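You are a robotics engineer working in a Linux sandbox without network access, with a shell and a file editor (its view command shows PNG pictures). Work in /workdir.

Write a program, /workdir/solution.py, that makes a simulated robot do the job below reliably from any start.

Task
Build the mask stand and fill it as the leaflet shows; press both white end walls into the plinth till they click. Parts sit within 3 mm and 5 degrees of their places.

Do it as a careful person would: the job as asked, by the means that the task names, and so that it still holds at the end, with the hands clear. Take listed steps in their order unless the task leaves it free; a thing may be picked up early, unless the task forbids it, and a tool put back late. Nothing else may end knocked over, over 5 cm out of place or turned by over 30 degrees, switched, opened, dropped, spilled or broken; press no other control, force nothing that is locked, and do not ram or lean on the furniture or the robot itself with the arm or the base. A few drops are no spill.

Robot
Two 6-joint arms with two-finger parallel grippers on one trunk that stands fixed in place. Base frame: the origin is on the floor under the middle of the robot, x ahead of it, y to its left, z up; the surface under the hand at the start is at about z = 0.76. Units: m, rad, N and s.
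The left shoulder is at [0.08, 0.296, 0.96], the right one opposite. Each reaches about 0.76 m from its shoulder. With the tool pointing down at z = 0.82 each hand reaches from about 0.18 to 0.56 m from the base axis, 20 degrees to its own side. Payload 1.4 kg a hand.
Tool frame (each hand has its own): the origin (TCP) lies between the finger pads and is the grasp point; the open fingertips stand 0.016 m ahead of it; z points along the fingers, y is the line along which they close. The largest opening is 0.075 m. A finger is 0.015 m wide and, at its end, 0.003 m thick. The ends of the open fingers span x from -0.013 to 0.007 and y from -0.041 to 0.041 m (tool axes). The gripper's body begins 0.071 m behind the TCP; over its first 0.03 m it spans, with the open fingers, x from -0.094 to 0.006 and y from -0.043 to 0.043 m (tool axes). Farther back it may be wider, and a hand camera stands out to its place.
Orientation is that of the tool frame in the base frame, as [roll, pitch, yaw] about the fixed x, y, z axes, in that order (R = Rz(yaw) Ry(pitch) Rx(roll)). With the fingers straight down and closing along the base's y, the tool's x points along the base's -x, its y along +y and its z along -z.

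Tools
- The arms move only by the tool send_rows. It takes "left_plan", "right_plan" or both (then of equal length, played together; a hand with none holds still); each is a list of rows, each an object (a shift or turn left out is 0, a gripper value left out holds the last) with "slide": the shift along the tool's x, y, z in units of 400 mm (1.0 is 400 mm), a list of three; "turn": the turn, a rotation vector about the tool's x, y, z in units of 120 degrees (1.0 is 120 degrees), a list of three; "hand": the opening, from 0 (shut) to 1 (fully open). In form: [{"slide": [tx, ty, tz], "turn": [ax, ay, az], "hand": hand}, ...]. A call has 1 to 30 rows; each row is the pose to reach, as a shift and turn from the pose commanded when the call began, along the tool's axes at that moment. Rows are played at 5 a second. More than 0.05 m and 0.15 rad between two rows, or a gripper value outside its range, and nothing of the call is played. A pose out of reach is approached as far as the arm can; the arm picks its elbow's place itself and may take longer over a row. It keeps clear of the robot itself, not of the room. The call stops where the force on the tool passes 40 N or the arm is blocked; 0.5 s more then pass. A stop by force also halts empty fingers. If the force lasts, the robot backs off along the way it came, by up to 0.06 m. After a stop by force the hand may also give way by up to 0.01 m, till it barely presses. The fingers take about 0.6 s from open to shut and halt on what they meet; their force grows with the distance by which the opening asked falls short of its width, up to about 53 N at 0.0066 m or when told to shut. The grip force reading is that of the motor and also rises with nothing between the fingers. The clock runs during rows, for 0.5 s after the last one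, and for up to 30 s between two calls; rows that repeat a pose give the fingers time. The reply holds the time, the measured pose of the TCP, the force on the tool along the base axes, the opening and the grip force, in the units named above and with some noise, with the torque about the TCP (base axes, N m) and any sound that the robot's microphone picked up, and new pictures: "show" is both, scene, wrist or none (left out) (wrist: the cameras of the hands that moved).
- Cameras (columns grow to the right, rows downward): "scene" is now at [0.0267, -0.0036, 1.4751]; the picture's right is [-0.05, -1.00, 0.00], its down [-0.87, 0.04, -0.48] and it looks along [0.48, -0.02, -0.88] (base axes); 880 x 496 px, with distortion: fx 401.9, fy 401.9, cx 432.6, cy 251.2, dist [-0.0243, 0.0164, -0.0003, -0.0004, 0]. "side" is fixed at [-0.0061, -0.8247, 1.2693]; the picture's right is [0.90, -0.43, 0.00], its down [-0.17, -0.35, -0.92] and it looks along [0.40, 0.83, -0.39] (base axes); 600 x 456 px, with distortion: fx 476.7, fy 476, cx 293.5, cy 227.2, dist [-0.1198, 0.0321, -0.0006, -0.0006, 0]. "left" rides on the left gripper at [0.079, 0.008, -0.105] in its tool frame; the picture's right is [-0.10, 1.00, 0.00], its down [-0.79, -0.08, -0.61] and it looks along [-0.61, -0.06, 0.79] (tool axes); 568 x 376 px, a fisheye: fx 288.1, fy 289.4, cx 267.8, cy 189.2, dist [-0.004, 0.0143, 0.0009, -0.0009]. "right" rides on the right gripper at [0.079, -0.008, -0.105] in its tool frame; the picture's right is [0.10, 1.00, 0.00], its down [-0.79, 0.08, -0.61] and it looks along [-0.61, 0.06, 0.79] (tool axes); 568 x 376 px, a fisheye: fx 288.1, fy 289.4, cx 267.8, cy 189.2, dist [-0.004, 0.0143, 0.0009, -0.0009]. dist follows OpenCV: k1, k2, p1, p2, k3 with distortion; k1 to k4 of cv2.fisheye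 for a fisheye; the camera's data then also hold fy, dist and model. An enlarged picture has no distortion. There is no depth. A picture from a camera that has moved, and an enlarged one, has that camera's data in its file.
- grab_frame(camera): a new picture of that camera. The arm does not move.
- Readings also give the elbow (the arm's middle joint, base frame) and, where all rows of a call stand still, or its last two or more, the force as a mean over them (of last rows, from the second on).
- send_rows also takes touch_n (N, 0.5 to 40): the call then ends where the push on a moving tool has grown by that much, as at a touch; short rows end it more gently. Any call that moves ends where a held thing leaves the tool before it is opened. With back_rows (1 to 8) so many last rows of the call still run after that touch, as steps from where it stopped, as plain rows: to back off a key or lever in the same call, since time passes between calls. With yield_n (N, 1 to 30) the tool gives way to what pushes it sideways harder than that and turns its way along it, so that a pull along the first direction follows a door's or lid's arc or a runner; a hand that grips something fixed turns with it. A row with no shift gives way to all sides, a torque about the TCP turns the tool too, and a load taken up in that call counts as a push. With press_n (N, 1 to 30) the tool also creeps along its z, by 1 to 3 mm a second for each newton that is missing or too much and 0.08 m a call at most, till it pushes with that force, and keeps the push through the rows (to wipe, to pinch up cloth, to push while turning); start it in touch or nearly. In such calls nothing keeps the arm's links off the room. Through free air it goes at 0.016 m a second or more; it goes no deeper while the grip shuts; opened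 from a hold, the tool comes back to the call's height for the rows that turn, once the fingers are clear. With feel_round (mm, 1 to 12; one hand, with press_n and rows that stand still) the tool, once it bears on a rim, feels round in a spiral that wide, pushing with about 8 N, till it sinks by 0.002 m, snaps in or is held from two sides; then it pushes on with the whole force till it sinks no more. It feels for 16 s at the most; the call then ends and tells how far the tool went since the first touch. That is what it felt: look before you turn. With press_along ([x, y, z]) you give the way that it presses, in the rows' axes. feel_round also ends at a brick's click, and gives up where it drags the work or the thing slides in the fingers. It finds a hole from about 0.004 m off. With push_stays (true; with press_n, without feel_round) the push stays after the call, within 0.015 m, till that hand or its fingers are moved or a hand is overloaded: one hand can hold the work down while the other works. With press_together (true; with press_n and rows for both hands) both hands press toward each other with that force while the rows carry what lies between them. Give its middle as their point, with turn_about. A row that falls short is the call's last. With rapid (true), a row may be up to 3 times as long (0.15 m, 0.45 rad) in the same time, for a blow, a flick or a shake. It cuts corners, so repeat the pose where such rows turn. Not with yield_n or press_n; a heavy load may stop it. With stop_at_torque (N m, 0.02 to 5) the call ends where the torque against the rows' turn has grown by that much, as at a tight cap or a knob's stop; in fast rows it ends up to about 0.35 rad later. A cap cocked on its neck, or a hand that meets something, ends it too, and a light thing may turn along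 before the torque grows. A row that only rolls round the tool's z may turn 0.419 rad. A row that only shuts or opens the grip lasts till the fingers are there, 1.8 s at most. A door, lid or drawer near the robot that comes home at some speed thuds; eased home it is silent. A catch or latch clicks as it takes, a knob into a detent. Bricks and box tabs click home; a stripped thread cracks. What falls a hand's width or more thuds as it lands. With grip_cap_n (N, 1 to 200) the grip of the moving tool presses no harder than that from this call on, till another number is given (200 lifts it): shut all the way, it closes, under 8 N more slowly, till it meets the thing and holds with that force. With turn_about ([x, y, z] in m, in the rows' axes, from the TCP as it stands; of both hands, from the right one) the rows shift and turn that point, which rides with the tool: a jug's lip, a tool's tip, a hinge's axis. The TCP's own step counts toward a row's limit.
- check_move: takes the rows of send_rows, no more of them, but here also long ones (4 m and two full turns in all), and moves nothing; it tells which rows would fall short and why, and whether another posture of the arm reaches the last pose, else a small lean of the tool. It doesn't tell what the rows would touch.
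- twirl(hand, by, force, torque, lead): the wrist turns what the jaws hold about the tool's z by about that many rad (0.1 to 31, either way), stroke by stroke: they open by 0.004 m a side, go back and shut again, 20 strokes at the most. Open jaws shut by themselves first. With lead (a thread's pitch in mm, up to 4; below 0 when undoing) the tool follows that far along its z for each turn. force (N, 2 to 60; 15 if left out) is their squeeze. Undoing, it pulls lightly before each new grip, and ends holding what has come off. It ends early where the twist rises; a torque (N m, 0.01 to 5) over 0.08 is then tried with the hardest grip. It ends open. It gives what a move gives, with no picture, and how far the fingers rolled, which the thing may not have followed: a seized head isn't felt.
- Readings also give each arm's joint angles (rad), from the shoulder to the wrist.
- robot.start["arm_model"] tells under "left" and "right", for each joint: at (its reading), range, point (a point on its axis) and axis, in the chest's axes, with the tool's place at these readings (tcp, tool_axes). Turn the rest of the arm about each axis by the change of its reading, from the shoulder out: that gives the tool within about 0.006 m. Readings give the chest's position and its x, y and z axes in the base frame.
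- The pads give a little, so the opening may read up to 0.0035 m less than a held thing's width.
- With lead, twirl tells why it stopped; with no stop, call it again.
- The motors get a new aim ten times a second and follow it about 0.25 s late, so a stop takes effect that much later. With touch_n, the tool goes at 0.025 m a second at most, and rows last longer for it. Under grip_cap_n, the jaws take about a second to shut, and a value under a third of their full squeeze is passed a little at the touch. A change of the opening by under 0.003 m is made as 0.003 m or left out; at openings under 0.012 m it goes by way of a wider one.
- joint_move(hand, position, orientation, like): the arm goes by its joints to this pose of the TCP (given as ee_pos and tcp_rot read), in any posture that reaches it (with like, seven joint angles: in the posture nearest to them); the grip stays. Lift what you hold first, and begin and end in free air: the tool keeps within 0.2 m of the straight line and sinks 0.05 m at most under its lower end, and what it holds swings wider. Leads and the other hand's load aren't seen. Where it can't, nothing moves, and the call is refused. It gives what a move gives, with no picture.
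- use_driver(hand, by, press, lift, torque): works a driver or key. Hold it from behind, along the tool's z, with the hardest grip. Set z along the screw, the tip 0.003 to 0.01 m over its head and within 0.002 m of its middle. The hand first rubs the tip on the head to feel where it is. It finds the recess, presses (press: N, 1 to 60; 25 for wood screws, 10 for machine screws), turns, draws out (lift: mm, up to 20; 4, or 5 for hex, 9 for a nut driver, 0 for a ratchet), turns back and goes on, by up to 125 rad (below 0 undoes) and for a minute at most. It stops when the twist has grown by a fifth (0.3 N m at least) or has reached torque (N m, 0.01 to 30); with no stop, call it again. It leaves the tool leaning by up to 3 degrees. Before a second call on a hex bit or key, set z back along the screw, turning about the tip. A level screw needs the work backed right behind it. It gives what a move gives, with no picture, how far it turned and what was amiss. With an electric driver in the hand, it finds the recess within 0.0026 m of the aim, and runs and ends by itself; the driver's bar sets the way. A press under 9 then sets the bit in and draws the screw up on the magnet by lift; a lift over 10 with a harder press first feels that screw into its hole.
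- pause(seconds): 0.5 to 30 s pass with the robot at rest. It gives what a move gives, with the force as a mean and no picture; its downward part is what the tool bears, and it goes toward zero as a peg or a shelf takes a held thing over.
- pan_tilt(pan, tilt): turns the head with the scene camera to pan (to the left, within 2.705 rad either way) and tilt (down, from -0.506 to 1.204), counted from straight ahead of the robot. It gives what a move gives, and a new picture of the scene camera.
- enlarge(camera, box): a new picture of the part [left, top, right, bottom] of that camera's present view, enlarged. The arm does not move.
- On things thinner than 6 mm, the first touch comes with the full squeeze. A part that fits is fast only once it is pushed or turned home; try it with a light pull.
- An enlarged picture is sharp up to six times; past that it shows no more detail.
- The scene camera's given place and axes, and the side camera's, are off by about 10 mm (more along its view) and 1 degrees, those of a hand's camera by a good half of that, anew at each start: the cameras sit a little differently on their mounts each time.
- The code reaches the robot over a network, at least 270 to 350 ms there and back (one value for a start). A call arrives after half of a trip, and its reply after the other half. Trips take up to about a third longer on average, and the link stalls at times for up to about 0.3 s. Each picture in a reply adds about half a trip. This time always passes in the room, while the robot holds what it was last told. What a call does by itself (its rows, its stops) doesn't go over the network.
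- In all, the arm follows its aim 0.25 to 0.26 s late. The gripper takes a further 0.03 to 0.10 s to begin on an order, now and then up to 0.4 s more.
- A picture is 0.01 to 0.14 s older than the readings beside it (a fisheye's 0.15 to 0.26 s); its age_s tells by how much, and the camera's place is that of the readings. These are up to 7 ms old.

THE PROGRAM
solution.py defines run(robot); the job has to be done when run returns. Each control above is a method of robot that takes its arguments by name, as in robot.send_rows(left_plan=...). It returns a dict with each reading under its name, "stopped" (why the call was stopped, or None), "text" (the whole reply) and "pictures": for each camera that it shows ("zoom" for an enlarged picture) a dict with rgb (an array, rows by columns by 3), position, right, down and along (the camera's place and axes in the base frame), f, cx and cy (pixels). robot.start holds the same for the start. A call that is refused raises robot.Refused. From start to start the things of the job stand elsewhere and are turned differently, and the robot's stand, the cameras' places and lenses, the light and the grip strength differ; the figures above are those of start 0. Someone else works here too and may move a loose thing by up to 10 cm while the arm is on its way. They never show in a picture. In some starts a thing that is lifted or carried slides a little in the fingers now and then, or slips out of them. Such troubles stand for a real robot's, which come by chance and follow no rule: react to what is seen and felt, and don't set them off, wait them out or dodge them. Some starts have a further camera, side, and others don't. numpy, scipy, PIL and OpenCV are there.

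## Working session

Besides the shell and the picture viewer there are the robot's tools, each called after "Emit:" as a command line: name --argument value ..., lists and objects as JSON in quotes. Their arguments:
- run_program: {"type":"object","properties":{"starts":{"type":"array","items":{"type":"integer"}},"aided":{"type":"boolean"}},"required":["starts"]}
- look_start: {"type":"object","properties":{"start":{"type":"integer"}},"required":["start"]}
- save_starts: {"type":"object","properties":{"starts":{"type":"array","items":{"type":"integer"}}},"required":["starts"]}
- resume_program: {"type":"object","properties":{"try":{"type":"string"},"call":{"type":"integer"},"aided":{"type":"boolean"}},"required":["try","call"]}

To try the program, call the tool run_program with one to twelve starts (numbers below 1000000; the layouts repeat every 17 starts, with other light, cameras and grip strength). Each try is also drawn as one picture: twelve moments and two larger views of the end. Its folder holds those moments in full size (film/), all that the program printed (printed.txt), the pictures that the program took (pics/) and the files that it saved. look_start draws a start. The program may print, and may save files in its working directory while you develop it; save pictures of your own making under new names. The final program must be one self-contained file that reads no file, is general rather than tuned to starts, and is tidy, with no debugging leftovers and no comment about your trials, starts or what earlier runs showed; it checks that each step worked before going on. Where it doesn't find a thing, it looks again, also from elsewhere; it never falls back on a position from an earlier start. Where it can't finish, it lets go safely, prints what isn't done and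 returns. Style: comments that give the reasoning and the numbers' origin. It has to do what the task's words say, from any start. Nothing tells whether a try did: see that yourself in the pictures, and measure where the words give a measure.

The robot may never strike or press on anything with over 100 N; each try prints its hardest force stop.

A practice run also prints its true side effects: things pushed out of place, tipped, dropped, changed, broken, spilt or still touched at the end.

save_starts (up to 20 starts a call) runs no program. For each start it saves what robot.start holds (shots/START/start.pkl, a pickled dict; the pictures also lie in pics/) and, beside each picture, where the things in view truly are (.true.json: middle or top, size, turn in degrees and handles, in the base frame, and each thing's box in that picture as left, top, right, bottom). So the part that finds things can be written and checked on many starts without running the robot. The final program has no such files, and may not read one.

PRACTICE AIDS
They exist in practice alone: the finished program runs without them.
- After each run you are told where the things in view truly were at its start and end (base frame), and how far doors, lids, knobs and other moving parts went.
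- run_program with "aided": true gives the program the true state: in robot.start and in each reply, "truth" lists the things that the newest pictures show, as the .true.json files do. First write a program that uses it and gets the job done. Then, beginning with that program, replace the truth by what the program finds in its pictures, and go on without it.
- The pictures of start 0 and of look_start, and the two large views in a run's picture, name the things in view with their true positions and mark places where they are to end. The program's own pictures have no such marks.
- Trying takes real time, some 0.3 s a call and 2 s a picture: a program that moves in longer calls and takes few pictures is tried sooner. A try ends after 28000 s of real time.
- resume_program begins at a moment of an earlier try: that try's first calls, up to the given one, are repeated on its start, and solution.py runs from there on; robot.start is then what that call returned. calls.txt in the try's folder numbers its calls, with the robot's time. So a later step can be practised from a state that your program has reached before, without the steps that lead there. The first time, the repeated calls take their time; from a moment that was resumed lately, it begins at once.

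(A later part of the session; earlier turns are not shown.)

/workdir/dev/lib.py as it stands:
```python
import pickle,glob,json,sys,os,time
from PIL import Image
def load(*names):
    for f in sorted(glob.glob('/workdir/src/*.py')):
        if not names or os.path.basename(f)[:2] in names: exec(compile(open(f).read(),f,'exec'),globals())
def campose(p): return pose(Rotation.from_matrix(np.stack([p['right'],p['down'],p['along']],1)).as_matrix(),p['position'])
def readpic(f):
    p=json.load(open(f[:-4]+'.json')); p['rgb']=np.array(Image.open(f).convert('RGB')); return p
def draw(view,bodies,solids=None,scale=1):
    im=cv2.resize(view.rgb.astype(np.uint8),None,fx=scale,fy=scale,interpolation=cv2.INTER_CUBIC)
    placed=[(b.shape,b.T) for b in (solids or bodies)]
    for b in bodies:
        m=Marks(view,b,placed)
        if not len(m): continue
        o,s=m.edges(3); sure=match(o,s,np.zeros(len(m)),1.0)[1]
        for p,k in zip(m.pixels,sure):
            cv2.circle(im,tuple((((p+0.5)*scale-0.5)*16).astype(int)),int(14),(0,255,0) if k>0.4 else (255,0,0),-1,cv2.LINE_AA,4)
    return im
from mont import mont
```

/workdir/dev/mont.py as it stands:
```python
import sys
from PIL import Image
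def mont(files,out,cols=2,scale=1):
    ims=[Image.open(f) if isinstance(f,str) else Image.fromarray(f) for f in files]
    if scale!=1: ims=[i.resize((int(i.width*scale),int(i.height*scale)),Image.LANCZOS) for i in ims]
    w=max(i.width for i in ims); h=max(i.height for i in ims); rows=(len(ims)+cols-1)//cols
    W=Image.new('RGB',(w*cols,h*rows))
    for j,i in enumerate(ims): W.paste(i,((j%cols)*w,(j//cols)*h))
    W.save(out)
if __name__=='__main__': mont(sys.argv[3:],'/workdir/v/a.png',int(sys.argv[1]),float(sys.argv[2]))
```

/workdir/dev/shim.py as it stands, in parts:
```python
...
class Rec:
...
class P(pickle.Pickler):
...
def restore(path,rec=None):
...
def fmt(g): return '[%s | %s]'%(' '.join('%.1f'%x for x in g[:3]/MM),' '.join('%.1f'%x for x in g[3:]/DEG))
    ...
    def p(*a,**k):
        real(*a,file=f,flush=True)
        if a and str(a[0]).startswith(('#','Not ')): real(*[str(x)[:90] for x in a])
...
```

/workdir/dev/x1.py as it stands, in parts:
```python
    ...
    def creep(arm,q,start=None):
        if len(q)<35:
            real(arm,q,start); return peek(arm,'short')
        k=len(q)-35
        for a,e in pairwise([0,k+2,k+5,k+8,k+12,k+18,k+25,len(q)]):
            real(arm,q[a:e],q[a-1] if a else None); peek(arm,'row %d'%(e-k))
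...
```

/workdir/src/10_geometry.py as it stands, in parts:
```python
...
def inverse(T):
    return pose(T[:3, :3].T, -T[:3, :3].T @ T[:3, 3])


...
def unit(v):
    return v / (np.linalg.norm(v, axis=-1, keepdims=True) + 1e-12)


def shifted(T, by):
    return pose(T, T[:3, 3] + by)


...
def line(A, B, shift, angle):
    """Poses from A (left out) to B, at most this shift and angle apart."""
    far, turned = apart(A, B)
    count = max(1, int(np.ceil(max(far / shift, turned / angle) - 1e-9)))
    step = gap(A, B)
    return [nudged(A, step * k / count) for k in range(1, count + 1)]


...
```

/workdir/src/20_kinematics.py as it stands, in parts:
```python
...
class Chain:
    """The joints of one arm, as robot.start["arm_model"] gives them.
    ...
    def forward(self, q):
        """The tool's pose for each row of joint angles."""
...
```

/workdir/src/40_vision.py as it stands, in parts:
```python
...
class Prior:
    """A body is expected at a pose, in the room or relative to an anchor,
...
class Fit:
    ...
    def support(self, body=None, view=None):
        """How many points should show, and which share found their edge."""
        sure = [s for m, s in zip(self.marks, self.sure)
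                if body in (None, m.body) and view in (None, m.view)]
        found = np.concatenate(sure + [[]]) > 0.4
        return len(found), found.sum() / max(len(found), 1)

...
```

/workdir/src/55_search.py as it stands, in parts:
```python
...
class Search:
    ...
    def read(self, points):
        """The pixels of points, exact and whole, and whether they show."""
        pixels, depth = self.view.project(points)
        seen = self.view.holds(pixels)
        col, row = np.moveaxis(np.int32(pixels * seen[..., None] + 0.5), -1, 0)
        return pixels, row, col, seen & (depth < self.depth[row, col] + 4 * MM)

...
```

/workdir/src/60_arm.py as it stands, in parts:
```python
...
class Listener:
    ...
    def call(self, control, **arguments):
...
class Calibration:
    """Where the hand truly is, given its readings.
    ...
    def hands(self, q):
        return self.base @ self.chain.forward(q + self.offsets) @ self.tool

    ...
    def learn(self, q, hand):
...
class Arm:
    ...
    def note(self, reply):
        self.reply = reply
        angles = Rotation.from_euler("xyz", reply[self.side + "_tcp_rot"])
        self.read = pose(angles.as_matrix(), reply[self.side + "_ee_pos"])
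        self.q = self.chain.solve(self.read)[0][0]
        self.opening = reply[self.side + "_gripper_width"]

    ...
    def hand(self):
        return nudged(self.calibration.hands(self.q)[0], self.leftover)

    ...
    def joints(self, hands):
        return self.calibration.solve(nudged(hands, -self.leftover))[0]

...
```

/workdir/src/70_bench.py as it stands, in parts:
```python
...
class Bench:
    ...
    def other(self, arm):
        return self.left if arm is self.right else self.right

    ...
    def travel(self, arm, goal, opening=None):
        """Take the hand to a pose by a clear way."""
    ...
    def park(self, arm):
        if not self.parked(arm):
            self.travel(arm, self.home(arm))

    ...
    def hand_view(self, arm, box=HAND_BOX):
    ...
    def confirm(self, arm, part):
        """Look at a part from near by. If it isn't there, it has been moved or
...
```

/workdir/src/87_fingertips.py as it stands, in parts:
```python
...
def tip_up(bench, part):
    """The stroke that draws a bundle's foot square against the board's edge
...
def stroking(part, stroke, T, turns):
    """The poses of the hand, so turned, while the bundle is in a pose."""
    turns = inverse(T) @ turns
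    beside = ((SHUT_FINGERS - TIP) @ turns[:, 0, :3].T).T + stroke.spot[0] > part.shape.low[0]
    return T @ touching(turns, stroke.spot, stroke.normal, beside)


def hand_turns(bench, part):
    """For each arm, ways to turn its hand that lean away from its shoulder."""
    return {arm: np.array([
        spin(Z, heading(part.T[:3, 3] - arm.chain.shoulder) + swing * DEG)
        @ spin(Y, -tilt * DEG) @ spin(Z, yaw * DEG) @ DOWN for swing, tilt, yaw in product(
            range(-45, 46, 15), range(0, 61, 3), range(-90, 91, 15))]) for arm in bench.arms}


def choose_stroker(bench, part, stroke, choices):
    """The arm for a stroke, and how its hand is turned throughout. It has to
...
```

View /workdir/v/a.png

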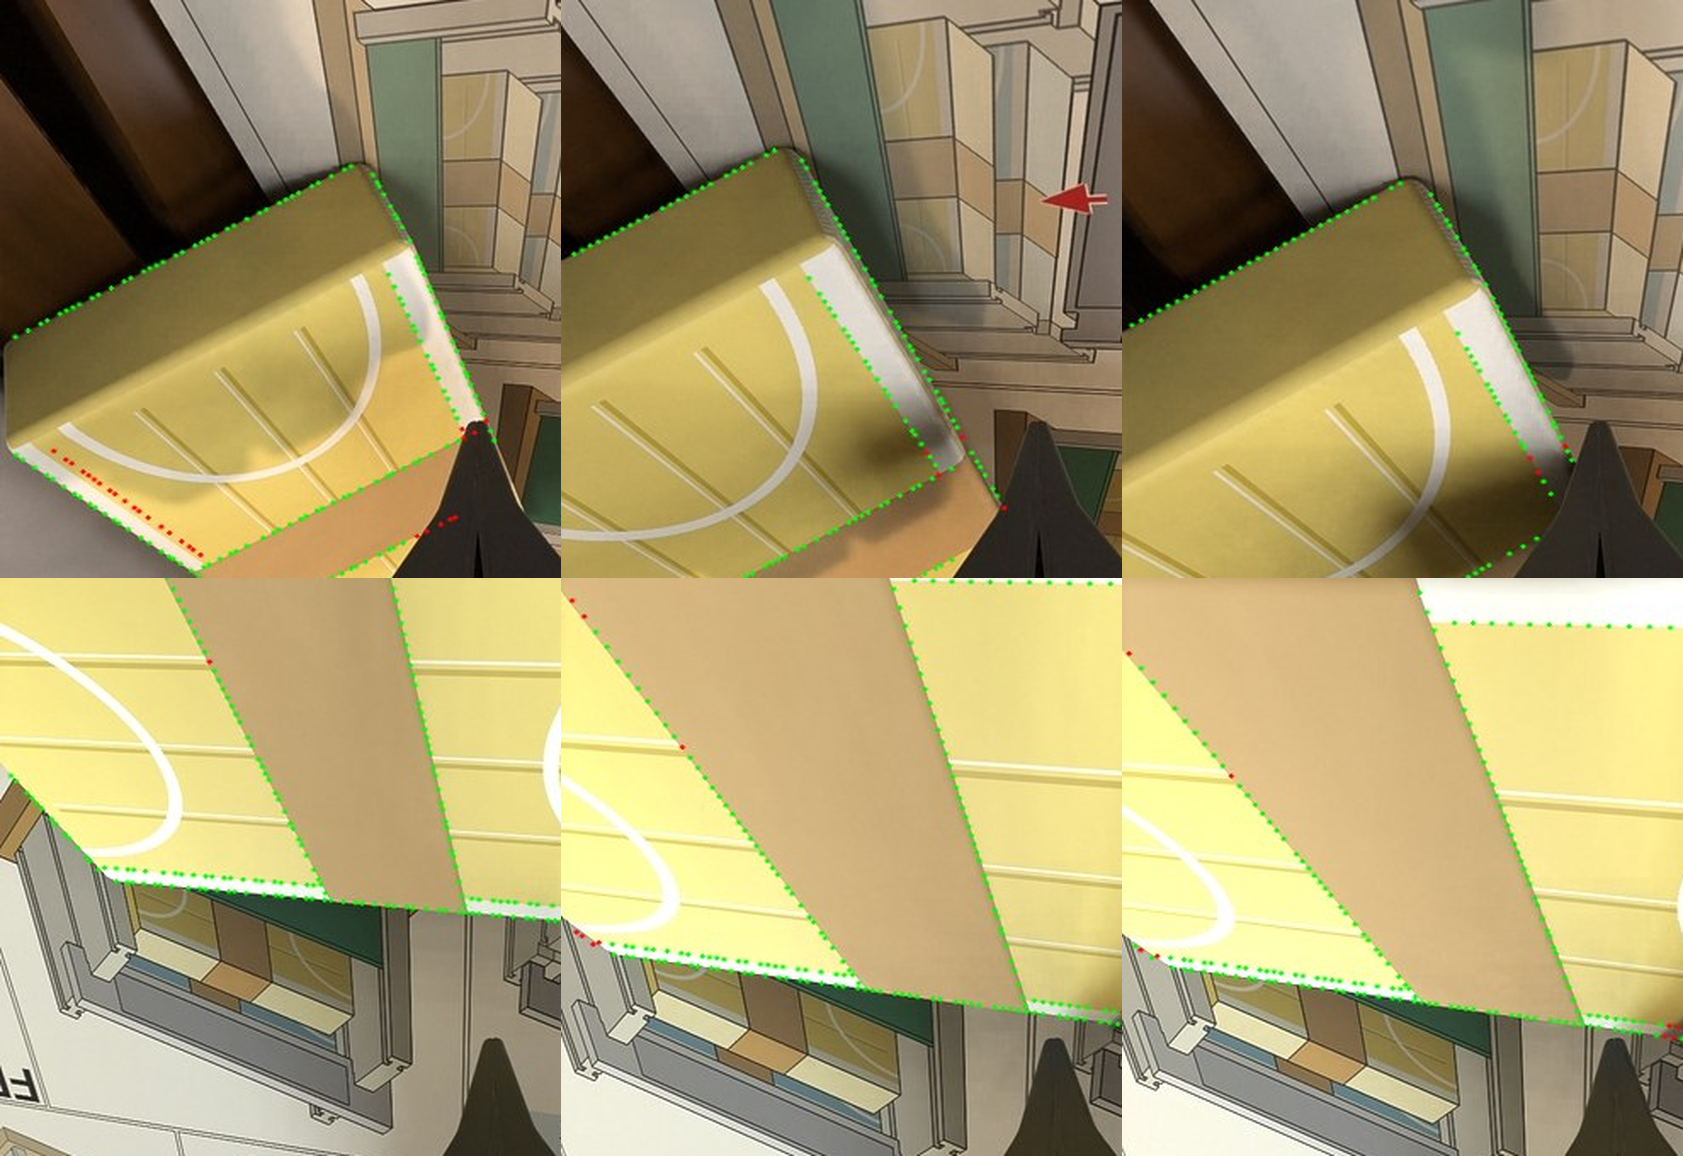

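```bash
cd /workdir; for s in 1732 1749 1766 1783 1800; do echo == $s; awk '/^== t=/{n++} n==1' runs/057_start$s/log.txt | grep -E "^[0-9]+ l [fc] |look l|^start" | sed -E 's/all:.*//; s/sag \[[^]]*\]//' | cut -c1-170 | sed -n 1,14p; done; sed -n 1,60p dev/shim.py | grep -n "look\|def " 
```

```text
== 1732
21 l f q [ 0.21  1.1   0.83  0.37  1.29 -1.3 ] move [ 1008  1196 -1001  -693   483   181] err [  1  -1  24 -17  -2   3]  [-1.9 -0.3 -6.6 | -0.1 0.4 0.0] 
  [23] look l d[-2.2 -1.7 -3.2 | -1.0 1.2 -1.3] 
24 l f q [ 0.22  1.25  0.65  0.39  1.34 -1.3 ] move [  16  145 -191   20   46   10] err [-1  0 11 -2  1 -2]  [-1.5 1.0 -4.2 | 0.2 0.4 0.0] 
  [26] look l d[-2.4 0.2 -0.0 | -0.2 0.1 -0.4] 
start [-3.65  1.28 -4.43] [ 0.92 -0.01  0.38]
27 l f q [ 0.22  1.28  0.59  0.42  1.35 -1.29] move [  3  21 -54  24   9   6] err [ -2  13 -10   8   1   1]  [-0.5 1.8 -5.9 | 0.1 0.6 0.2] 
  [29] look l d[-1.8 0.0 1.0 | 0.1 -0.3 0.0] 
start [ 0.11  0.11 -1.71] [ 0.93 -0.01  0.38]
30 l c q [ 0.23  1.43  0.38  0.4   1.36 -1.32] move [   5  188 -344  149   -1    3] err [  -1  -41  135 -170   13  -31]  [13.3 0.2 2.2 | 0.7 -5.0 -0.4] 
start0 [13.25  0.22  1.18] 0.3783017554039474
start1 [  5.84   1.67 -14.07] 0.297858761393895
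  [33] look l d[-0.1 -2.7 -0.8 | -0.0 -0.3 -0.1] 
start2 [ 1.11 -1.16 -7.29] [ 0.95 -0.01  0.3 ]
34 l c q [ 0.22  1.34  0.4   0.42  1.35 -1.3 ] move [ -5   0 -51  82 -14  19] err [   1 -137  155 -146    3  -14]  [14.6 -3.6 55.3 | -0.9 -7.4 -0.4] 
== 1749
21 l f q [0.17 1.07 0.91 0.18 1.47 0.15] move [ 979 1127 -874 -909  658 1668] err [ 0  1  8 -3  3 -2]  [-1.2 0.9 -4.1 | 0.2 0.4 0.1] 
  [23] look l d[-1.8 1.6 -4.7 | 0.5 0.2 0.2] 
24 l f q [0.18 1.25 0.63 0.26 1.46 0.16] move [   6  188 -286   85   -6    8] err [-1 -9  1  0 -3 -1]  [0.7 -0.1 6.0 | -0.1 -0.5 -0.1] 
  [26] look l d[-3.9 1.0 0.7 | -0.0 -0.0 -0.0] 
start [-6.24  1.75 15.02] [0.93 0.01 0.37]
27 l f q [0.18 1.26 0.68 0.18 1.46 0.16] move [  0   4  39 -69   0   4] err [ -1   7   8 -10  -1   0]  [-0.5 0.8 -6.3 | 0.0 0.3 0.0] 
  [29] look l d[2.2 -0.5 1.4 | 0.0 -0.4 0.1] 
start [ 1.7   0.42 -4.97] [0.93 0.01 0.37]
30 l f q [0.18 1.24 0.68 0.2  1.46 0.16] move [  1 -18  16   4  -1   0] err [  1   1 -12  10   3   2]  [0.6 -0.7 3.2 | -0.0 -0.1 0.1] 
  [32] look l d[-1.0 0.3 -2.2 | 0.1 0.4 -0.0] 
start [-0.36 -0.42  1.02] [0.93 0.01 0.37]
33 l c q [0.18 1.36 0.5  0.27 1.46 0.16] move [   1  109 -165   51    0    0] err [  0   7 -18  17  -1   0]  [-0.5 0.2 -0.5 | 0.0 0.4 -0.1] 
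start0 [-0.52  0.2  -0.52] 0.49656445983912834
start1 [-0.52 -0.2  -0.52] 0.4944235504771992
== 1766
20 l f q [0.18 1.07 0.9  0.18 1.48 0.16] move [ 982 1127 -870 -896  657 1661] err [ 1  2  1 -1  1 -1]  [-0.3 -0.1 -1.6 | 0.1 0.1 -0.0] 
  [22] look l d[-2.4 0.4 -3.9 | 0.2 0.4 0.3] 
23 l f q [0.19 1.24 0.65 0.24 1.48 0.16] move [   2  177 -256   70   -5    2] err [ 1 -6 10 -5  4  0]  [-0.4 0.2 0.4 | 0.1 -0.1 0.2] 
  [25] look l d[-2.5 0.6 0.5 | 0.2 -0.4 0.1] 
start [ 0.46 -0.22  4.09] [ 0.93 -0.    0.37]
26 l f q [0.18 1.28 0.62 0.22 1.47 0.17] move [ -2  33 -50 -10 -11   5] err [  0   5  17 -11  -1   3]  [-1.8 0.0 -8.6 | -0.1 0.6 0.0] 
  [28] look l d[0.8 -0.7 4.2 | -0.1 -0.8 0.1] 
start [ 3.42 -2.08 -1.83] [ 0.93 -0.    0.37]
29 l f q [0.18 1.25 0.67 0.21 1.46 0.16] move [ -2 -33  58 -21  -2  -5] err [ -1   0 -11  13  -4  -3]  [-0.0 -0.0 2.3 | 0.0 0.1 -0.2] 
  [31] look l d[-0.4 -1.0 -3.4 | 0.1 0.5 -0.1] 
start [-1.51 -1.12 -0.77] [ 0.93 -0.    0.37]
32 l c q [0.18 1.35 0.5  0.27 1.46 0.17] move [   1  109 -169   50    6    4] err [  0 -13   3   2  -2  -2]  [0.5 -0.4 7.2 | -0.1 -0.5 -0.2] 
start0 [ 0.66 -0.48  7.17] 0.5005031881349666
start1 [ 1.08 -0.48  8.05] 0.4983170713923204
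== 1783
20 l f q [0.18 1.08 0.88 0.19 1.48 0.17] move [1017 1189 -938 -925  691 1709] err [-3 -2  1 -2  0  2]  [0.6 1.6 1.1 | -0.1 -0.1 0.2] 
  [22] look l d[-1.2 -3.7 -3.0 | 0.4 0.2 0.5] 
23 l f q [0.18 1.25 0.64 0.25 1.47 0.16] move [  -2  178 -247   67  -14   -4] err [ 2 -3 11 -7  2  0]  [-0.6 -0.7 -1.1 | 0.1 -0.0 0.0] 
  [25] look l d[-2.6 2.8 0.1 | -0.1 -0.1 -0.0] 
start [0.05 1.29 2.22] [ 0.93 -0.    0.38]
26 l f q [0.18 1.29 0.6  0.24 1.47 0.17] move [  3  29 -49 -14   0   5] err [ 0  4  9 -2 -1  4]  [-1.7 -0.0 -6.1 | -0.1 0.7 0.1] 
  [28] look l d[-0.5 -0.2 1.0 | 0.0 -0.3 0.1] 
start [ 2.35 -1.5  -2.57] [ 0.93 -0.    0.38]
29 l f q [0.18 1.26 0.66 0.21 1.47 0.16] move [ -2 -37  69 -38  -2  -5] err [  2   8 -15  10   1  -4]  [0.1 -0.9 -0.8 | 0.2 0.1 -0.2] 
  [31] look l d[0.8 1.5 -1.6 | -0.0 0.3 -0.0] 
start [-3.76  2.   -4.83] [ 0.93 -0.    0.38]
32 l c q [0.18 1.34 0.52 0.25 1.47 0.16] move [   3   89 -136   40    5    6] err [-3 -5 -5  3 -2 -5]  [1.3 1.7 4.9 | 0.1 -0.5 -0.1] 
start0 [1.37 1.69 4.87] 0.5164688686178882
start1 [2.73 1.38 7.93] 0.5072939681824329
== 1800
20 l f q [0.18 1.09 0.88 0.2  1.46 0.15] move [1029 1152 -910 -918  660 1694] err [ 1  3  2  5 -1 -3]  [-1.6 -0.2 -3.8 | 0.2 0.5 -0.2] 
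  [22] look l d[-1.7 -2.6 -4.2 | -0.2 0.3 0.1] 
23 l f q [0.18 1.26 0.65 0.21 1.45 0.15] move [  -2  172 -237   15   -2    2] err [ 1 -4  9 -6 -3  2]  [-0.6 -1.4 0.3 | -0.2 -0.0 -0.2] 
  [25] look l d[-2.7 0.2 0.3 | 0.4 -0.3 0.3] 
start [ 1.8  -3.02  2.64] [ 0.93 -0.01  0.37]
26 l f q [0.18 1.25 0.68 0.2  1.45 0.15] move [ -6 -12  31 -15  -9   0] err [0 3 1 7 3 1]  [-1.4 0.9 -3.5 | 0.1 0.6 0.2] 
  [28] look l d[1.9 0.1 3.9 | 0.1 -0.5 0.2] 
start [0.56 1.03 0.28] [ 0.93 -0.01  0.37]
29 l c q [0.18 1.35 0.52 0.25 1.44 0.15] move [   2  107 -165   56   -6    0] err [-1 -7  3 -4  1  0]  [1.3 1.0 4.5 | -0.1 -0.5 0.1] 
start0 [1.38 0.89 4.44] 0.5187156154826489
start1 [1.48 0.89 4.63] 0.5154662189615227
  [32] look l d[-7.4 1.9 -3.7 | 0.1 0.3 0.0] 
start2 [-5.91  2.81  1.01] [ 0.93 -0.01  0.37]
33 l c q [0.17 1.39 0.48 0.16 1.44 0.15] move [   2  131 -263  135   -1    0] err [  -8  -90  227 -227    4   -1]  [12.2 4.3 6.1 | -0.7 -5.1 0.6] 
8:    def __init__(s,robot,n=0): s._r=robot; s.start=robot.start; s.Refused=robot.Refused; s.n=n; s.last=robot.start; s.truth=None
9:    def __getattr__(s,name):
11:        def f(**kw):
19:    def persistent_id(s,o): return 'robot' if isinstance(o,Rec) else None
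20:def save(bench,name):
23:def restore(path,rec=None):
28:        def persistent_load(s,i): return rec
39:def fmt(g): return '[%s | %s]'%(' '.join('%.1f'%x for x in g[:3]/MM),' '.join('%.1f'%x for x in g[3:]/DEG))
40:def overlay(fit,name):
50:_look=Bench.look
51:def look(self,arm,*a,**k):
52:    before=arm.hand; g0=arm.grip; t=time.process_time(); fit=_look(self,arm,*a,**k); n=self.robot.controls.n
54:    with open('looks.txt','a') as lf: print(n,arm.side[0],'%d %.2f'%fit.support(),int(bool(arm.load)),*('%.5f'%x for x in np.r_[arm.q,(arm.camera.T@inverse(arm.mount))[:3].ravel()]),file=lf)
60:    print(f'  [{n}] look {arm.side[0]} d{fmt(gap(before,arm.hand))} all:%d/%.2f'%fit.support(),sup,extra,'%.1fs'%(time.process_time()-t))
```

```bash
cd /workdir; head -c 600 runs/057_start1800/trace.txt; echo; sed -n 18,34p runs/057_start1800/calls.txt | cut -c1-200; cat runs/057_start1800/looks.txt | sed -n 3,7p; sed -n 1,38p dev/shim.py; sed -n 60,100p dev/shim.py
```

```text
18 84.2 s enlarge
19 91.9 s send_rows
20 93.9 s send_rows
21 94.3 s enlarge
22 94.9 s enlarge
23 99.8 s send_rows
24 100.1 s enlarge
25 100.7 s enlarge
26 104.4 s send_rows
27 104.7 s enlarge
28 105.3 s enlarge
29 108.3 s send_rows
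30 109.7 s pause
31 110.0 s enlarge
32 110.6 s enlarge
33 112.8 s send_rows
34 114.7 s pause
"""Development harness: recorder, checkpoints, overlays."""
import sys; sys.path.insert(0,'/workdir/dev')
import lib; lib.load()
from lib import *
import layouts
np.set_printoptions(precision=2,suppress=True,linewidth=200)
class Rec:
    def __init__(s,robot,n=0): s._r=robot; s.start=robot.start; s.Refused=robot.Refused; s.n=n; s.last=robot.start; s.truth=None
    def __getattr__(s,name):
        if name.startswith('_'): raise AttributeError(name)
        def f(**kw):
            s.n+=1; r=getattr(s._r,name)(**kw); s.last=r if 'time' in r else s.last
            if r.get('truth'): s.truth=r['truth']
            for l in r['text'].split('\n'):
                if any(w in l.lower() for w in('sound','click','thud','stopped','slid','heard')): print(f'  [{s.n}] {l[:200]}')
            return r
        return f
class P(pickle.Pickler):
    def persistent_id(s,o): return 'robot' if isinstance(o,Rec) else None
def save(bench,name):
    with open(f'cp_{name}.pkl','wb') as f: P(f).dump((bench,bench.robot.controls.n))
    print('checkpoint',name,'call',bench.robot.controls.n)
def restore(path,rec=None):
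    if rec is None:
        class R: start=pickle.load(open('/workdir/shots/0/start.pkl','rb')); Refused=Exception
        rec=Rec(R())
    class U(pickle.Unpickler):
        def persistent_load(s,i): return rec
    b,n=U(open(path,'rb')).load()
    rec.n=n
    if not hasattr(b.robot,'sounds'):
        h=b.robot.heard; b.robot.sounds=['pop']*(h['pop']>b.pops); b.robot.latched=h['snap']-h['pop']
        for w in b.walls: w.click_force=w.click_force or np.inf
    for t in [b.board,b.blocks,b.plinth,b.leaflet]+b.parts:
        w=t.name.split(); t.shape={'board':BOARD,'blocks':BLOCKS,'plinth':PLINTH,'leaflet':LEAFLET,'wall':WALL,'rail':RAIL,'panel':PANELS.get(w[0]),'bundle':BUNDLES.get(w[0])}[w[-1]]
    for t in [b.board,b.blocks,b.plinth,b.leaflet]+b.parts: t.__dict__.setdefault('refuted',[])
    b.search_order=b.panels+b.walls+b.bundles+[b.rail]
    return b
    print(f'  [{n}] look {arm.side[0]} d{fmt(gap(before,arm.hand))} all:%d/%.2f'%fit.support(),sup,extra,'%.1fs'%(time.process_time()-t))
    return fit
Bench.look=look
_shows=Fit.shows
def shows(fit,thing,*a):
    if sys._getframe(1).f_code.co_name=='size_up':
        rec=sys._getframe(1).f_locals['bench'].robot.controls; overlay(fit,'u%03d'%rec.n)
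        for t in rec.truth or []:
            if t['name'].startswith(thing.name.split()[0]) and 'bundle' in t['name']: print('truth',t['tilt'],t['centre'],'mine %.1f'%np.degrees(np.arccos(thing.T[2,2])),apply(thing.T,thing.shape.middle)/MM)
    return _shows(fit,thing,*a)
Fit.shows=shows
def traced(name):
    real=getattr(Arm,name)
    def f(self,q,*a,**k):
        q0=self.q.copy()
        try: return real(self,q,*a,**k)
        finally:
            e=gap(self.chain.forward(q[-1])[0],self.chain.forward(self.q)[0])
            with open('trace.txt','a') as t: print(self.robot.controls.n,self.side[0],name[0]+('' if k.get('free',True) else '!'),'q',self.q,'move',((q[-1]-q0)*1e3).round().astype(int),'err',((self.q-q[-1])*1e3).round().astype(int),'sag',(self.sag*1e3).round().astype(int),fmt(e),('foot '+fmt(np.r_[self.load.T[:3,3]*1,0,0,0])) if self.load else '',file=t)
    setattr(Arm,name,f)
traced('follow'); traced('creep')
def from_truth(b,start):
    L=layouts.layout(start%17)
    b.board.T=L['board']; b.blocks.local=np.eye(4); b.plinth.T=L['plinth']; b.walls[0].T=L['wall 1']; b.walls[1].T=L['wall 2']; b.rail.T=L['rail']
    for p in b.panels+b.bundles: p.T=L[p.name]
    b.leaflet.T=L['board']@at(*{0:(.255,-.06),5:(.245,-.02),12:(.245,-.04),13:(.25,.013),15:(.24,-.036),16:(.25,-.08)}.get(start%17,(.25,-.06)),-.0105)@spin(Y,LEAFLET_LEAN)
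def start_no(): return int(os.getcwd().split('start')[-1].split('_')[0])
def boot(robot):
    robot=Rec(robot); b=Bench(robot); from_truth(b,start_no()); b.leaflet.T=None
    for a in b.arms: b.park(a)
    v=b.head_view(apply(b.board.T,[[-.16,-.36,0],[-.16,.36,0],[.3,.4,.1],[.3,-.4,0]]))
    Fit([v],b.things,b.things,[b.head],[Prior(b.head,b.head.T,10,1)],200); f=Fit([v],b.things,b.things,[b.head],[Prior(b.head,b.head.T,2,.3)],50); overlay(f,'head')
    for a,y in ((b.left,.08),(b.right,-.1)):
        H=shifted(b.plinth.T@spin(Y,-25*DEG)@DOWN,[-.08,y,.19]); b.travel(a,H,.075)
        v=b.hand_view(a); m=a.mount; print('mount',b.calibrate_mount(a,v),fmt(gap(m,a.mount)))
        b.look(a,[b.plinth])
        if a is b.left: b.park(a)
    return b
def brief(n=3000):
    """keep the console short; everything goes to log.txt"""
    import builtins; f=open('log.txt','w'); real=builtins.print
```

```bash
cd /workdir; cat dev/x1.py | head -30; cat dev/resume.txt; ls runs/057_start1800/*.pkl; cat > dev/x3.py <<'E'
import sys; sys.path.insert(0,'/workdir/dev')
import shim; from shim import *
def run(robot):
    rec=Rec(robot); b=restore('/workdir/runs/057_start1800/cp_018.pkl',rec)
    part=[p for p in b.bundles if p.name.startswith('yellow')][0]
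    arm,turn=choose_stroker(b,part,tip_up(b,part),hand_turns(b,part))
    H=stroking(part,tip_up(b,part),part.T,turn)[0]
    b.park(b.other(arm)); b.travel(arm,shifted(H,[-.04,0,.035]),0); b.confirm(arm,part)
    for dx in (-40,-25,-15,-8,-3,1,4,6,0,-10,-25):
        goal=shifted(H,[dx*MM,0,.03]); q=arm.joints(line(arm.hand,goal,.003,.02)); arm.creep(q)
        arm.note(b.robot.call('pause',seconds=1.0))
        v=b.hand_view(arm); arm.camera.T=arm.hand@arm.mount
        f=Fit([v],b.things,b.things,[arm.camera],[Prior(arm.camera,arm.camera.T,8,1.5)],100)
        seen=arm.camera.T@inverse(arm.mount); r=arm.reply
        ja=np.array(r['left_joint angles'])[Chain.USED]
        print(dx,'aim %.3f'%q[-1][2],'q %.3f'%arm.q[2],'joints-q',((ja-arm.q)*1e3).round(),'FK(j)-read',fmt(gap(arm.read,arm.chain.forward(ja)[0])),'read',(arm.read[:3,3]/MM).round(1),'seen-pred',fmt(gap(arm.hand,seen)),'%d %.2f'%f.support(),r['left_contact_force'])
E
cp dev/x3.py solution.py
```

```text
import sys; sys.path.insert(0,'/workdir/dev')
import shim; from shim import *
def run(robot):
    brief(); rec=Rec(robot); b=restore('/workdir/runs/'+open('/workdir/dev/resume.txt').read().strip(),rec)
    part=b.bundles[0]; real=Arm.creep
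    def peek(arm,tag):
        v=b.hand_view(arm); T=arm.camera.T; Image.fromarray(v.rgb.astype(np.uint8)).save('k%03d.png'%rec.n)
        b.head_view(part.corners,40)
        t={t['name']:t for t in rec.truth}; u=t.get('yellow mask bundle'); l=t.get('mask stand leaflet')
        print('#',tag,u and (u['tilt'],u['centre']),l and (l['tilt'],l['centre']),'tip',apply(inverse(b.board.T@at(BOARD.high[0]))@arm.hand,TIP)/MM)
    def creep(arm,q,start=None):
        if len(q)<35:
            real(arm,q,start); return peek(arm,'short')
        k=len(q)-35
        for a,e in pairwise([0,k+2,k+5,k+8,k+12,k+18,k+25,len(q)]):
            real(arm,q[a:e],q[a-1] if a else None); peek(arm,'row %d'%(e-k))
    Arm.creep=creep
    survey(b); 
    try: make_stroke(b,part)
    except Trouble as t: print('#',t)
055_start202/cp_014.pkl
runs/057_start1800/cp_018.pkl
runs/057_start1800/cp_038.pkl
runs/057_start1800/cp_046.pkl
```

Emit:
resume_program --try "057_start1800" --call 18

```text
start 1800: the program crashed; ended at 122 s after 23 calls; force stops 1, the hardest at 40 N; side effects: ms small is still touched; picture: runs/058_start1800/film.png
truly, at the start (base frame, m): green panel middle [0.4, 0.317, 0.794], turned -90.0 degrees; orange panel middle [0.455, 0.317, 0.8], turned -90.0 degrees; blue panel middle [0.51, 0.317, 0.806], turned -90.0 degrees; yellow mask bundle middle [0.708, 0.13, 0.789], turned -90.0 degrees; blue mask bundle middle [0.654, 0.405, 0.817], turned -85.0 degrees; header rail middle [0.535, -0.258, 0.793], turned -14.0 degrees; grooved end wall middle [0.455, -0.11, 0.836], turned -90.0 degrees; grooved end wall middle [0.455, -0.195, 0.836], turned -90.0 degrees; wet wipe pack middle [0.434, 0.588, 0.785], turned -40.0 degrees; travel wipe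 sachet middle [0.453, 0.638, 0.815], turned -78.0 degrees; kitchen scale tare button middle [0.654, -0.455, 0.779], slid to -0.0 (shut 0.0, open 0.002); travel wipe sachet middle [0.383, 0.766, 0.766], turned -126.0 degrees; wet wipe pack middle [0.514, 0.659, 0.785], turned -37.0 degrees; travel wipe sachet middle [0.403, 0.797, 0.778], turned -114.0 degrees; packing card middle [0.6, -0.61, 0.76], turned -86.0 degrees
truly, at the end (base frame, m): green panel middle [0.4, 0.317, 0.794], turned -90.0 degrees; orange panel middle [0.455, 0.317, 0.8], turned -90.0 degrees; blue panel middle [0.51, 0.317, 0.806], turned -90.0 degrees; yellow mask bundle middle [0.71, 0.132, 0.787], turned -90.0 degrees; blue mask bundle middle [0.654, 0.405, 0.817], turned -85.0 degrees; header rail middle [0.535, -0.258, 0.793], turned -14.0 degrees; grooved end wall middle [0.455, -0.11, 0.836], turned -90.0 degrees; grooved end wall middle [0.455, -0.195, 0.836], turned -90.0 degrees; mask stand leaflet middle [0.838, 0.039, 0.893], turned -91.0 degrees; grey parts board middle [0.515, 0.08, 0.773], turned -90.0 degrees; mask stand plinth middle [0.475, 0.07, 0.782], turned -90.0 degrees; kitchen scale tare button middle [0.654, -0.455, 0.779], slid to -0.0 (shut 0.0, open 0.002); packing card middle [0.6, -0.61, 0.76], turned -86.0 degrees; wet wipe pack middle [0.708, 0.562, 0.785], turned -4.0 degrees
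truly, parts that move: kitchen scale tare button slides from 0 (shut) to 2 (open) mm: -0 at the start, -0 to -0 on the way, -0 at the end
4/0.97 views 288/0.99 267/0.97  0.4s
-40 aim 1.044 q 1.038 joints-q [ 1.  1. -1. -1.  2. -0.] FK(j)-read [0.1 -0.6 -0.1 | 0.1 -0.0 -0.0] read [706.9 145.7 867.5] seen-pred [-0.6 -1.6 -0.9 | 0.1 -0.0 -0.0] 288 0.99 [1.2, -0.5, -0.7]
-25 aim 0.885 q 0.872 joints-q [-0.  1.  1.  0.  0.  0.] FK(j)-read [-0.2 0.3 -0.9 | 0.0 0.1 0.0] read [724.3 144.8 878.4] seen-pred [-0.8 -1.3 0.7 | 0.0 -0.0 -0.0] 296 0.98 [-4.8, 1.1, 1.0]
-15 aim 0.752 q 0.763 joints-q [-0. -0. -0.  1. -0.  1.] FK(j)-read [-0.1 -0.1 0.1 | -0.0 0.0 0.0] read [733.6 145.7 879.2] seen-pred [-1.7 -1.3 0.6 | 0.0 0.0 -0.0] 293 0.97 [-5.9, 1.1, -0.4]
-8 aim 0.634 q 0.653 joints-q [-1. -0. -2.  3. -1. -0.] FK(j)-read [-0.1 0.3 0.6 | -0.0 0.1 -0.0] read [740.6 145.4 878.2] seen-pred [-3.7 -1.0 0.6 | 0.1 0.2 -0.1] 290 0.95 [-5.5, 0.2, -0.7]
-3 aim 0.520 q 0.520 joints-q [ 1.  2. -3.  3.  0.  1.] FK(j)-read [-0.3 -0.7 -0.6 | -0.0 0.1 -0.0] read [746.8 144.8 881.2] seen-pred [-11.4 0.2 0.2 | 0.2 -1.2 0.3] 283 0.87 [-7.2, 1.4, -0.7]
1 aim 0.371 q 0.525 joints-q [ 1.  1. -3.  2.  1. -1.] FK(j)-read [0.1 -0.2 0.4 | 0.1 -0.0 0.0] read [735.9 148.1 846.7] seen-pred [-14.2 0.6 1.2 | 0.1 -2.2 0.0] 284 0.95 [-33.8, 6.1, -2.1]
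  [41] stopped in row 2 (left hand): the force on the tool passed its limit at 40 N (the readings are from after the stop); the commanded pose is now the measured one
Traceback (most recent call last):
  File "solution.py", line 10, in run
    goal=shifted(H,[dx*MM,0,.03]); q=arm.joints(line(arm.hand,goal,.003,.02)); arm.creep(q)
                                                                               ~~~~~~~~~^^^
  File "/workdir/dev/shim.py", line 75, in f
    try: return real(self,q,*a,**k)
                ~~~~^^^^^^^^^^^^^^^
  File "/workdir/src/60_arm.py", line 232, in creep
    self.play(np.vstack([q + lead, q[-1] + lead[-1]]) + self.sag)
    ~~~~~~~~~^^^^^^^^^^^^^^^^^^^^^^^^^^^^^^^^^^^^^^^^^^^^^^^^^^^^
  File "/workdir/src/60_arm.py", line 200, in play
    raise Trouble(f"the {self.side} arm was stopped: "
lib.Trouble: the left arm was stopped: stopped in row 2 (left hand): the force on the tool passed its limit at 40 N (the readings are from after the stop); the commanded pose is now the measured one
```

```bash
cd /workdir; ls runs/058_start1800/pics | tr '\n' ' '; cat runs/058_start1800/calls.txt | tail -26 | tr '\n' ';'; cd runs/058_start1800/pics; python3 /workdir/dev/mont.py 3 0.62 $(ls *.png | tail -6 | sed 's#^#/workdir/runs/058_start1800/pics/#'); grep -n "def hand_view" -A16 /workdir/src/70_bench.py
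```

```text
026_zoom.json 026_zoom.png 030_zoom.json 030_zoom.png 031_zoom.json 031_zoom.png 035_zoom.json 035_zoom.png 039_zoom.json 039_zoom.png 042_zoom.json 042_zoom.png 046_zoom.json 046_zoom.png 050_zoom.json 050_zoom.png 053_zoom.json 053_zoom.png 16 82.8 s send_rows;17 83.8 s send_rows;18 84.2 s enlarge;19 91.6 s send_rows;20 94.4 s send_rows;21 94.8 s enlarge;22 95.4 s enlarge;23 97.4 s send_rows;24 99.2 s pause;25 99.5 s enlarge;26 102.0 s send_rows;27 103.8 s pause;28 104.2 s enlarge;29 106.3 s send_rows;30 108.1 s pause;31 108.4 s enlarge;32 110.5 s send_rows;33 112.3 s pause;34 112.6 s enlarge;35 114.5 s send_rows;36 116.4 s pause;37 116.7 s enlarge;38 118.8 s send_rows;39 120.6 s pause;40 120.9 s enlarge;41 122.2 s send_rows;138:    def hand_view(self, arm, box=HAND_BOX):
139-        reply = self.robot.call("enlarge", camera=arm.side, box=box)
140-        arm.camera.T = arm.hand @ arm.mount
141-        view = View(reply["pictures"]["zoom"], arm.camera)
142-        other = self.other(arm)
143-        view.blockers = Boxes.join([
144-            Boxes.riding(arm.hand, np.vstack([finger_boxes(arm.opening), HAND_BODY])),
145-            other.boxes(other.hand, other.opening)])
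146-        return view
147-
148-    def head_view(self, points=None, margin=12):
149-        """The scene camera's picture, enlarged to fit some points if given."""
150-        box = ([0, 0, *self.lens["rgb"].shape[1::-1]] if points is None
151-               else framing(self.lens, self.head.T, points, margin))
152-        reply = self.robot.call("enlarge", camera="scene", box=box)
153-        view = View(reply["pictures"]["zoom"], self.head)
154-        view.blockers = Boxes.join([a.boxes(a.hand, a.opening) for a in self.arms])
```

View /workdir/v/a.png

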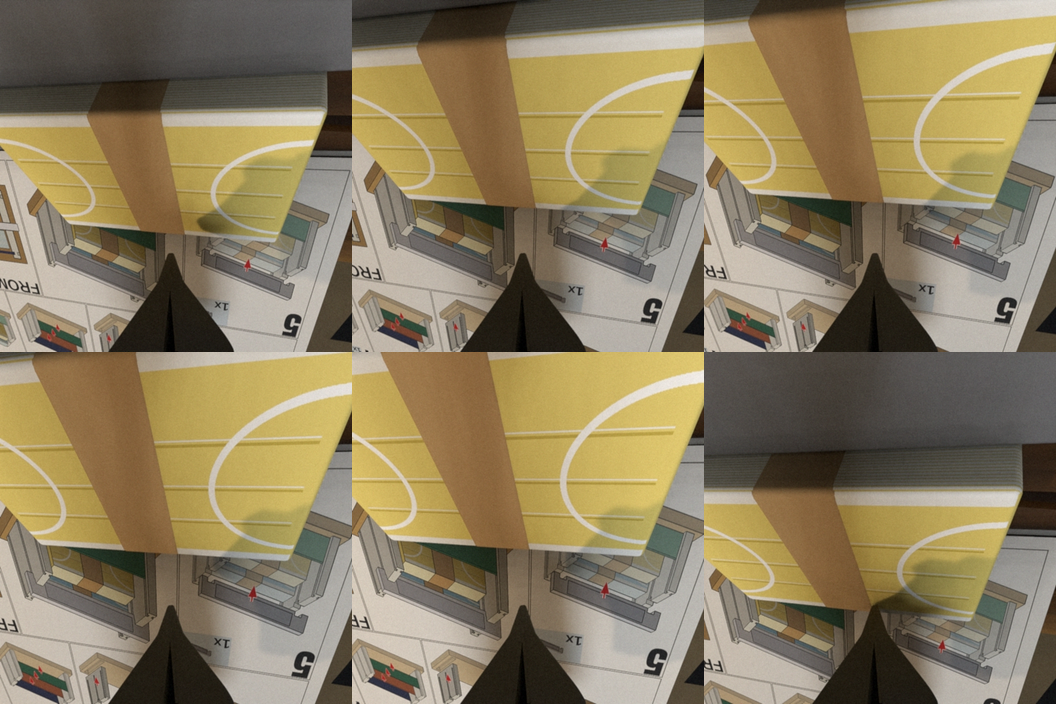

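```bash
cd /workdir/dev; cat > t74.py <<'E'
"""radial deficit against the elbow's angle"""
from shim import *
import glob
rows=[]
for d in sorted(glob.glob('/workdir/runs/05[3-57]*')):
    cps=sorted(glob.glob(d+'/cp_*.pkl'))
    if not cps or not os.path.exists(d+'/looks.txt'): continue
    try: b=restore(cps[0])
    except Exception as e: continue
    L=[l.split() for l in open(d+'/looks.txt')]
    for arm in b.arms:
        D=[(np.array(l[5:11],float),np.vstack([np.array(l[11:23],float).reshape(3,4),[0,0,0,1]]),int(l[4])) for l in L if l[1]==arm.side[0] and float(l[3])>.7]
        c=Calibration(arm.chain); good=[x for x in D if x[0][2]>.85]
        if len(good)<2: continue
        for k in range(2):
            for q,T,_ in good: c.learn(q,T)
        prev=None
        for q,T,load in D:
            g=gap(c.hands(q)[0],T); r=unit((T[:3,3]-arm.chain.shoulder)*[1,1,0])
            rows.append((q[2],g[:3]@r/MM,g[2]/MM,q[1],arm.side=='left',int(d.split('start')[1])%17,load))
R=np.array(rows); print(len(R))
for a,e in zip([.3,.5,.55,.6,.65,.7,.75,.8,.9,1.0],[.5,.55,.6,.65,.7,.75,.8,.9,1.0,1.2]):
    for side in (0,1):
        m=(R[:,0]>=a)&(R[:,0]<e)&(R[:,4]==side)
        if m.any(): print(a,e,'RL'[side],m.sum(),'radial',np.percentile(R[m,1],[10,50,90]),'z',np.percentile(R[m,2],[10,50,90]),'q1',np.percentile(R[m,3],[10,90]),sorted(set(R[m,5].astype(int).tolist())) if e<.8 else '')
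E
python3 t74.py; grep -n "REACH_MARGIN =\|spare(" ../src/*.py
```

```text
0
../src/20_kinematics.py:80:    def spare(self, q):
../src/60_arm.py:132:    def spare(self, hands):
../src/60_arm.py:133:        return self.chain.spare(self.joints(hands))
../src/60_arm.py:237:        if self.spare(hands).min() < -0.01:
../src/65_route.py:20:        if arm.chain.spare(self.ends)[1] < -0.01:
../src/65_route.py:71:        lost = arm.chain.spare(q) < -0.5
../src/65_route.py:85:            more = more[self.arm.chain.spare(more) > 0.05]
../src/80_grips.py:5:REACH_MARGIN = 0.09  # rad; the sag and the tremor need about half of it
../src/80_grips.py:72:    spare = arm.spare(hands)
../src/80_grips.py:241:            spare = np.min([arm.spare(T) for arm, T in hands], 0)
../src/90_steps.py:150:    if arm.spare(hands).min() < -0.12:Traceback (most recent call last):
  File "/workdir/dev/t74.py", line 24, in <module>
    m=(R[:,0]>=a)&(R[:,0]<e)&(R[:,4]==side)
       ~^^^^^
IndexError: too many indices for array: array is 1-dimensional, but 2 were indexed
```

```bash
cd /workdir/dev; ls -la ../runs/055_start170/looks.txt ../runs/055_start170/trace.txt; ls ../runs/055_start170/*.pkl | head -3; grep -m3 -E "^[0-9]+ [lr] [0-9]+ " ../runs/055_start170/log.txt | cut -c1-120; sed -i "s#L=\[l.split() for l in open(d+'/looks.txt')\]#L=[l.split() for l in open(d+'/log.txt') if re.match(r'\\\\d+ [lr] \\\\d+ ',l)]#; s#os.path.exists(d+'/looks.txt')#os.path.exists(d+'/log.txt')#" t74.py; python3 t74.py
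```

```text
-rw-r--r-- 1 agent agent 0 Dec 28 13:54 ../runs/055_start170/looks.txt
-rw-r--r-- 1 agent agent 0 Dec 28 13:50 ../runs/055_start170/trace.txt
../runs/055_start170/cp_018.pkl
../runs/055_start170/cp_044.pkl
../runs/055_start170/cp_047.pkl
12 l 1033 0.91 0 0.78486 -0.17666 2.01979 0.95049 1.56507 -0.02029 -0.61756 0.74948 0.23855 0.25063 0.69916 0.66203 -0.2
18 r 1092 0.82 0 0.64903 -0.37513 2.16323 0.99945 1.57141 0.01150 -0.68566 -0.64417 0.33899 0.23797 -0.61278 0.76215 0.2
25 l 904 0.93 0 0.12548 1.11590 0.68975 1.08563 1.25988 -1.34800 0.02763 0.97980 0.19804 0.62423 0.92771 0.04865 -0.3701
3086
0.3 0.5 R 2 radial [-1.83 -1.67 -1.5 ] z [-1.21 -0.68 -0.15] q1 [1.15 1.18] [16]
0.3 0.5 L 5 radial [-11.39  -4.5   -2.75] z [-7.92 -1.68  8.05] q1 [1.35 1.44] [11, 15]
0.5 0.55 R 3 radial [-9.83 -4.57 -3.59] z [-2.12 -1.7  -0.95] q1 [1.29 1.35] [12, 16]
0.5 0.55 L 26 radial [-6.46 -2.7   0.52] z [-3.18 -0.2   3.62] q1 [0.95 1.37] [3, 5, 6, 9, 11, 12, 15, 16]
0.55 0.6 R 10 radial [-3.85 -3.07 -0.03] z [-2.61 -1.93 -0.71] q1 [1.21 1.34] [6, 8, 12, 16]
0.55 0.6 L 65 radial [-7.88 -2.22  0.92] z [-2.49 -0.51  1.49] q1 [0.93 1.39] [2, 3, 4, 5, 8, 9, 10, 11, 12, 15, 16]
0.6 0.65 R 12 radial [-2.87 -1.58 -0.55] z [-2.24 -1.4  -0.18] q1 [1.02 1.32] [2, 8, 9, 12, 16]
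0.6 0.65 L 81 radial [-6.54 -1.7   2.54] z [-3.88 -0.33  1.7 ] q1 [1.2  1.38] [0, 3, 4, 6, 10, 11, 12, 15, 16]
0.65 0.7 R 13 radial [-2.36 -1.52 -0.4 ] z [-2.46 -1.57  0.15] q1 [0.89 1.25] [2, 6, 8, 12, 15, 16]
0.65 0.7 L 91 radial [-7.37 -0.84  2.04] z [-2.44 -0.49  1.65] q1 [0.9  1.35] [0, 3, 4, 5, 6, 8, 9, 10, 11, 12, 15, 16]
0.7 0.75 R 24 radial [-1.65 -0.75  0.47] z [-2.41 -0.98  0.42] q1 [0.85 1.25] [2, 3, 4, 6, 8, 11, 13, 15, 16]
0.7 0.75 L 85 radial [-2.95  0.35  5.83] z [-2.59 -0.6   1.07] q1 [0.83 1.31] [0, 2, 3, 4, 5, 6, 8, 9, 11, 12, 13, 15, 16]
0.75 0.8 R 18 radial [-1.31 -0.81  0.09] z [-1.65 -0.82  0.94] q1 [0.84 1.21] 
0.75 0.8 L 49 radial [-3.97 -0.3   8.34] z [-2.67 -0.47  1.48] q1 [0.81 1.29] 
0.8 0.9 R 43 radial [-1.98 -0.39  0.5 ] z [-2.18 -0.87 -0.06] q1 [0.72 1.14] 
0.8 0.9 L 88 radial [-1.82  0.06  5.12] z [-1.84 -0.68  0.53] q1 [0.74 1.16] 
0.9 1.0 R 53 radial [-0.9  -0.16  0.37] z [-1.51 -0.63  0.35] q1 [0.74 0.96] 
0.9 1.0 L 117 radial [-1.73 -0.04  1.34] z [-1.39 -0.12  0.77] q1 [0.64 1.07] 
1.0 1.2 R 152 radial [-0.77 -0.11  0.39] z [-0.98 -0.23  0.85] q1 [0.61 0.92] 
1.0 1.2 L 282 radial [-1.08  0.01  1.19] z [-1.33 -0.    0.95] q1 [0.57 0.9 ] 
```

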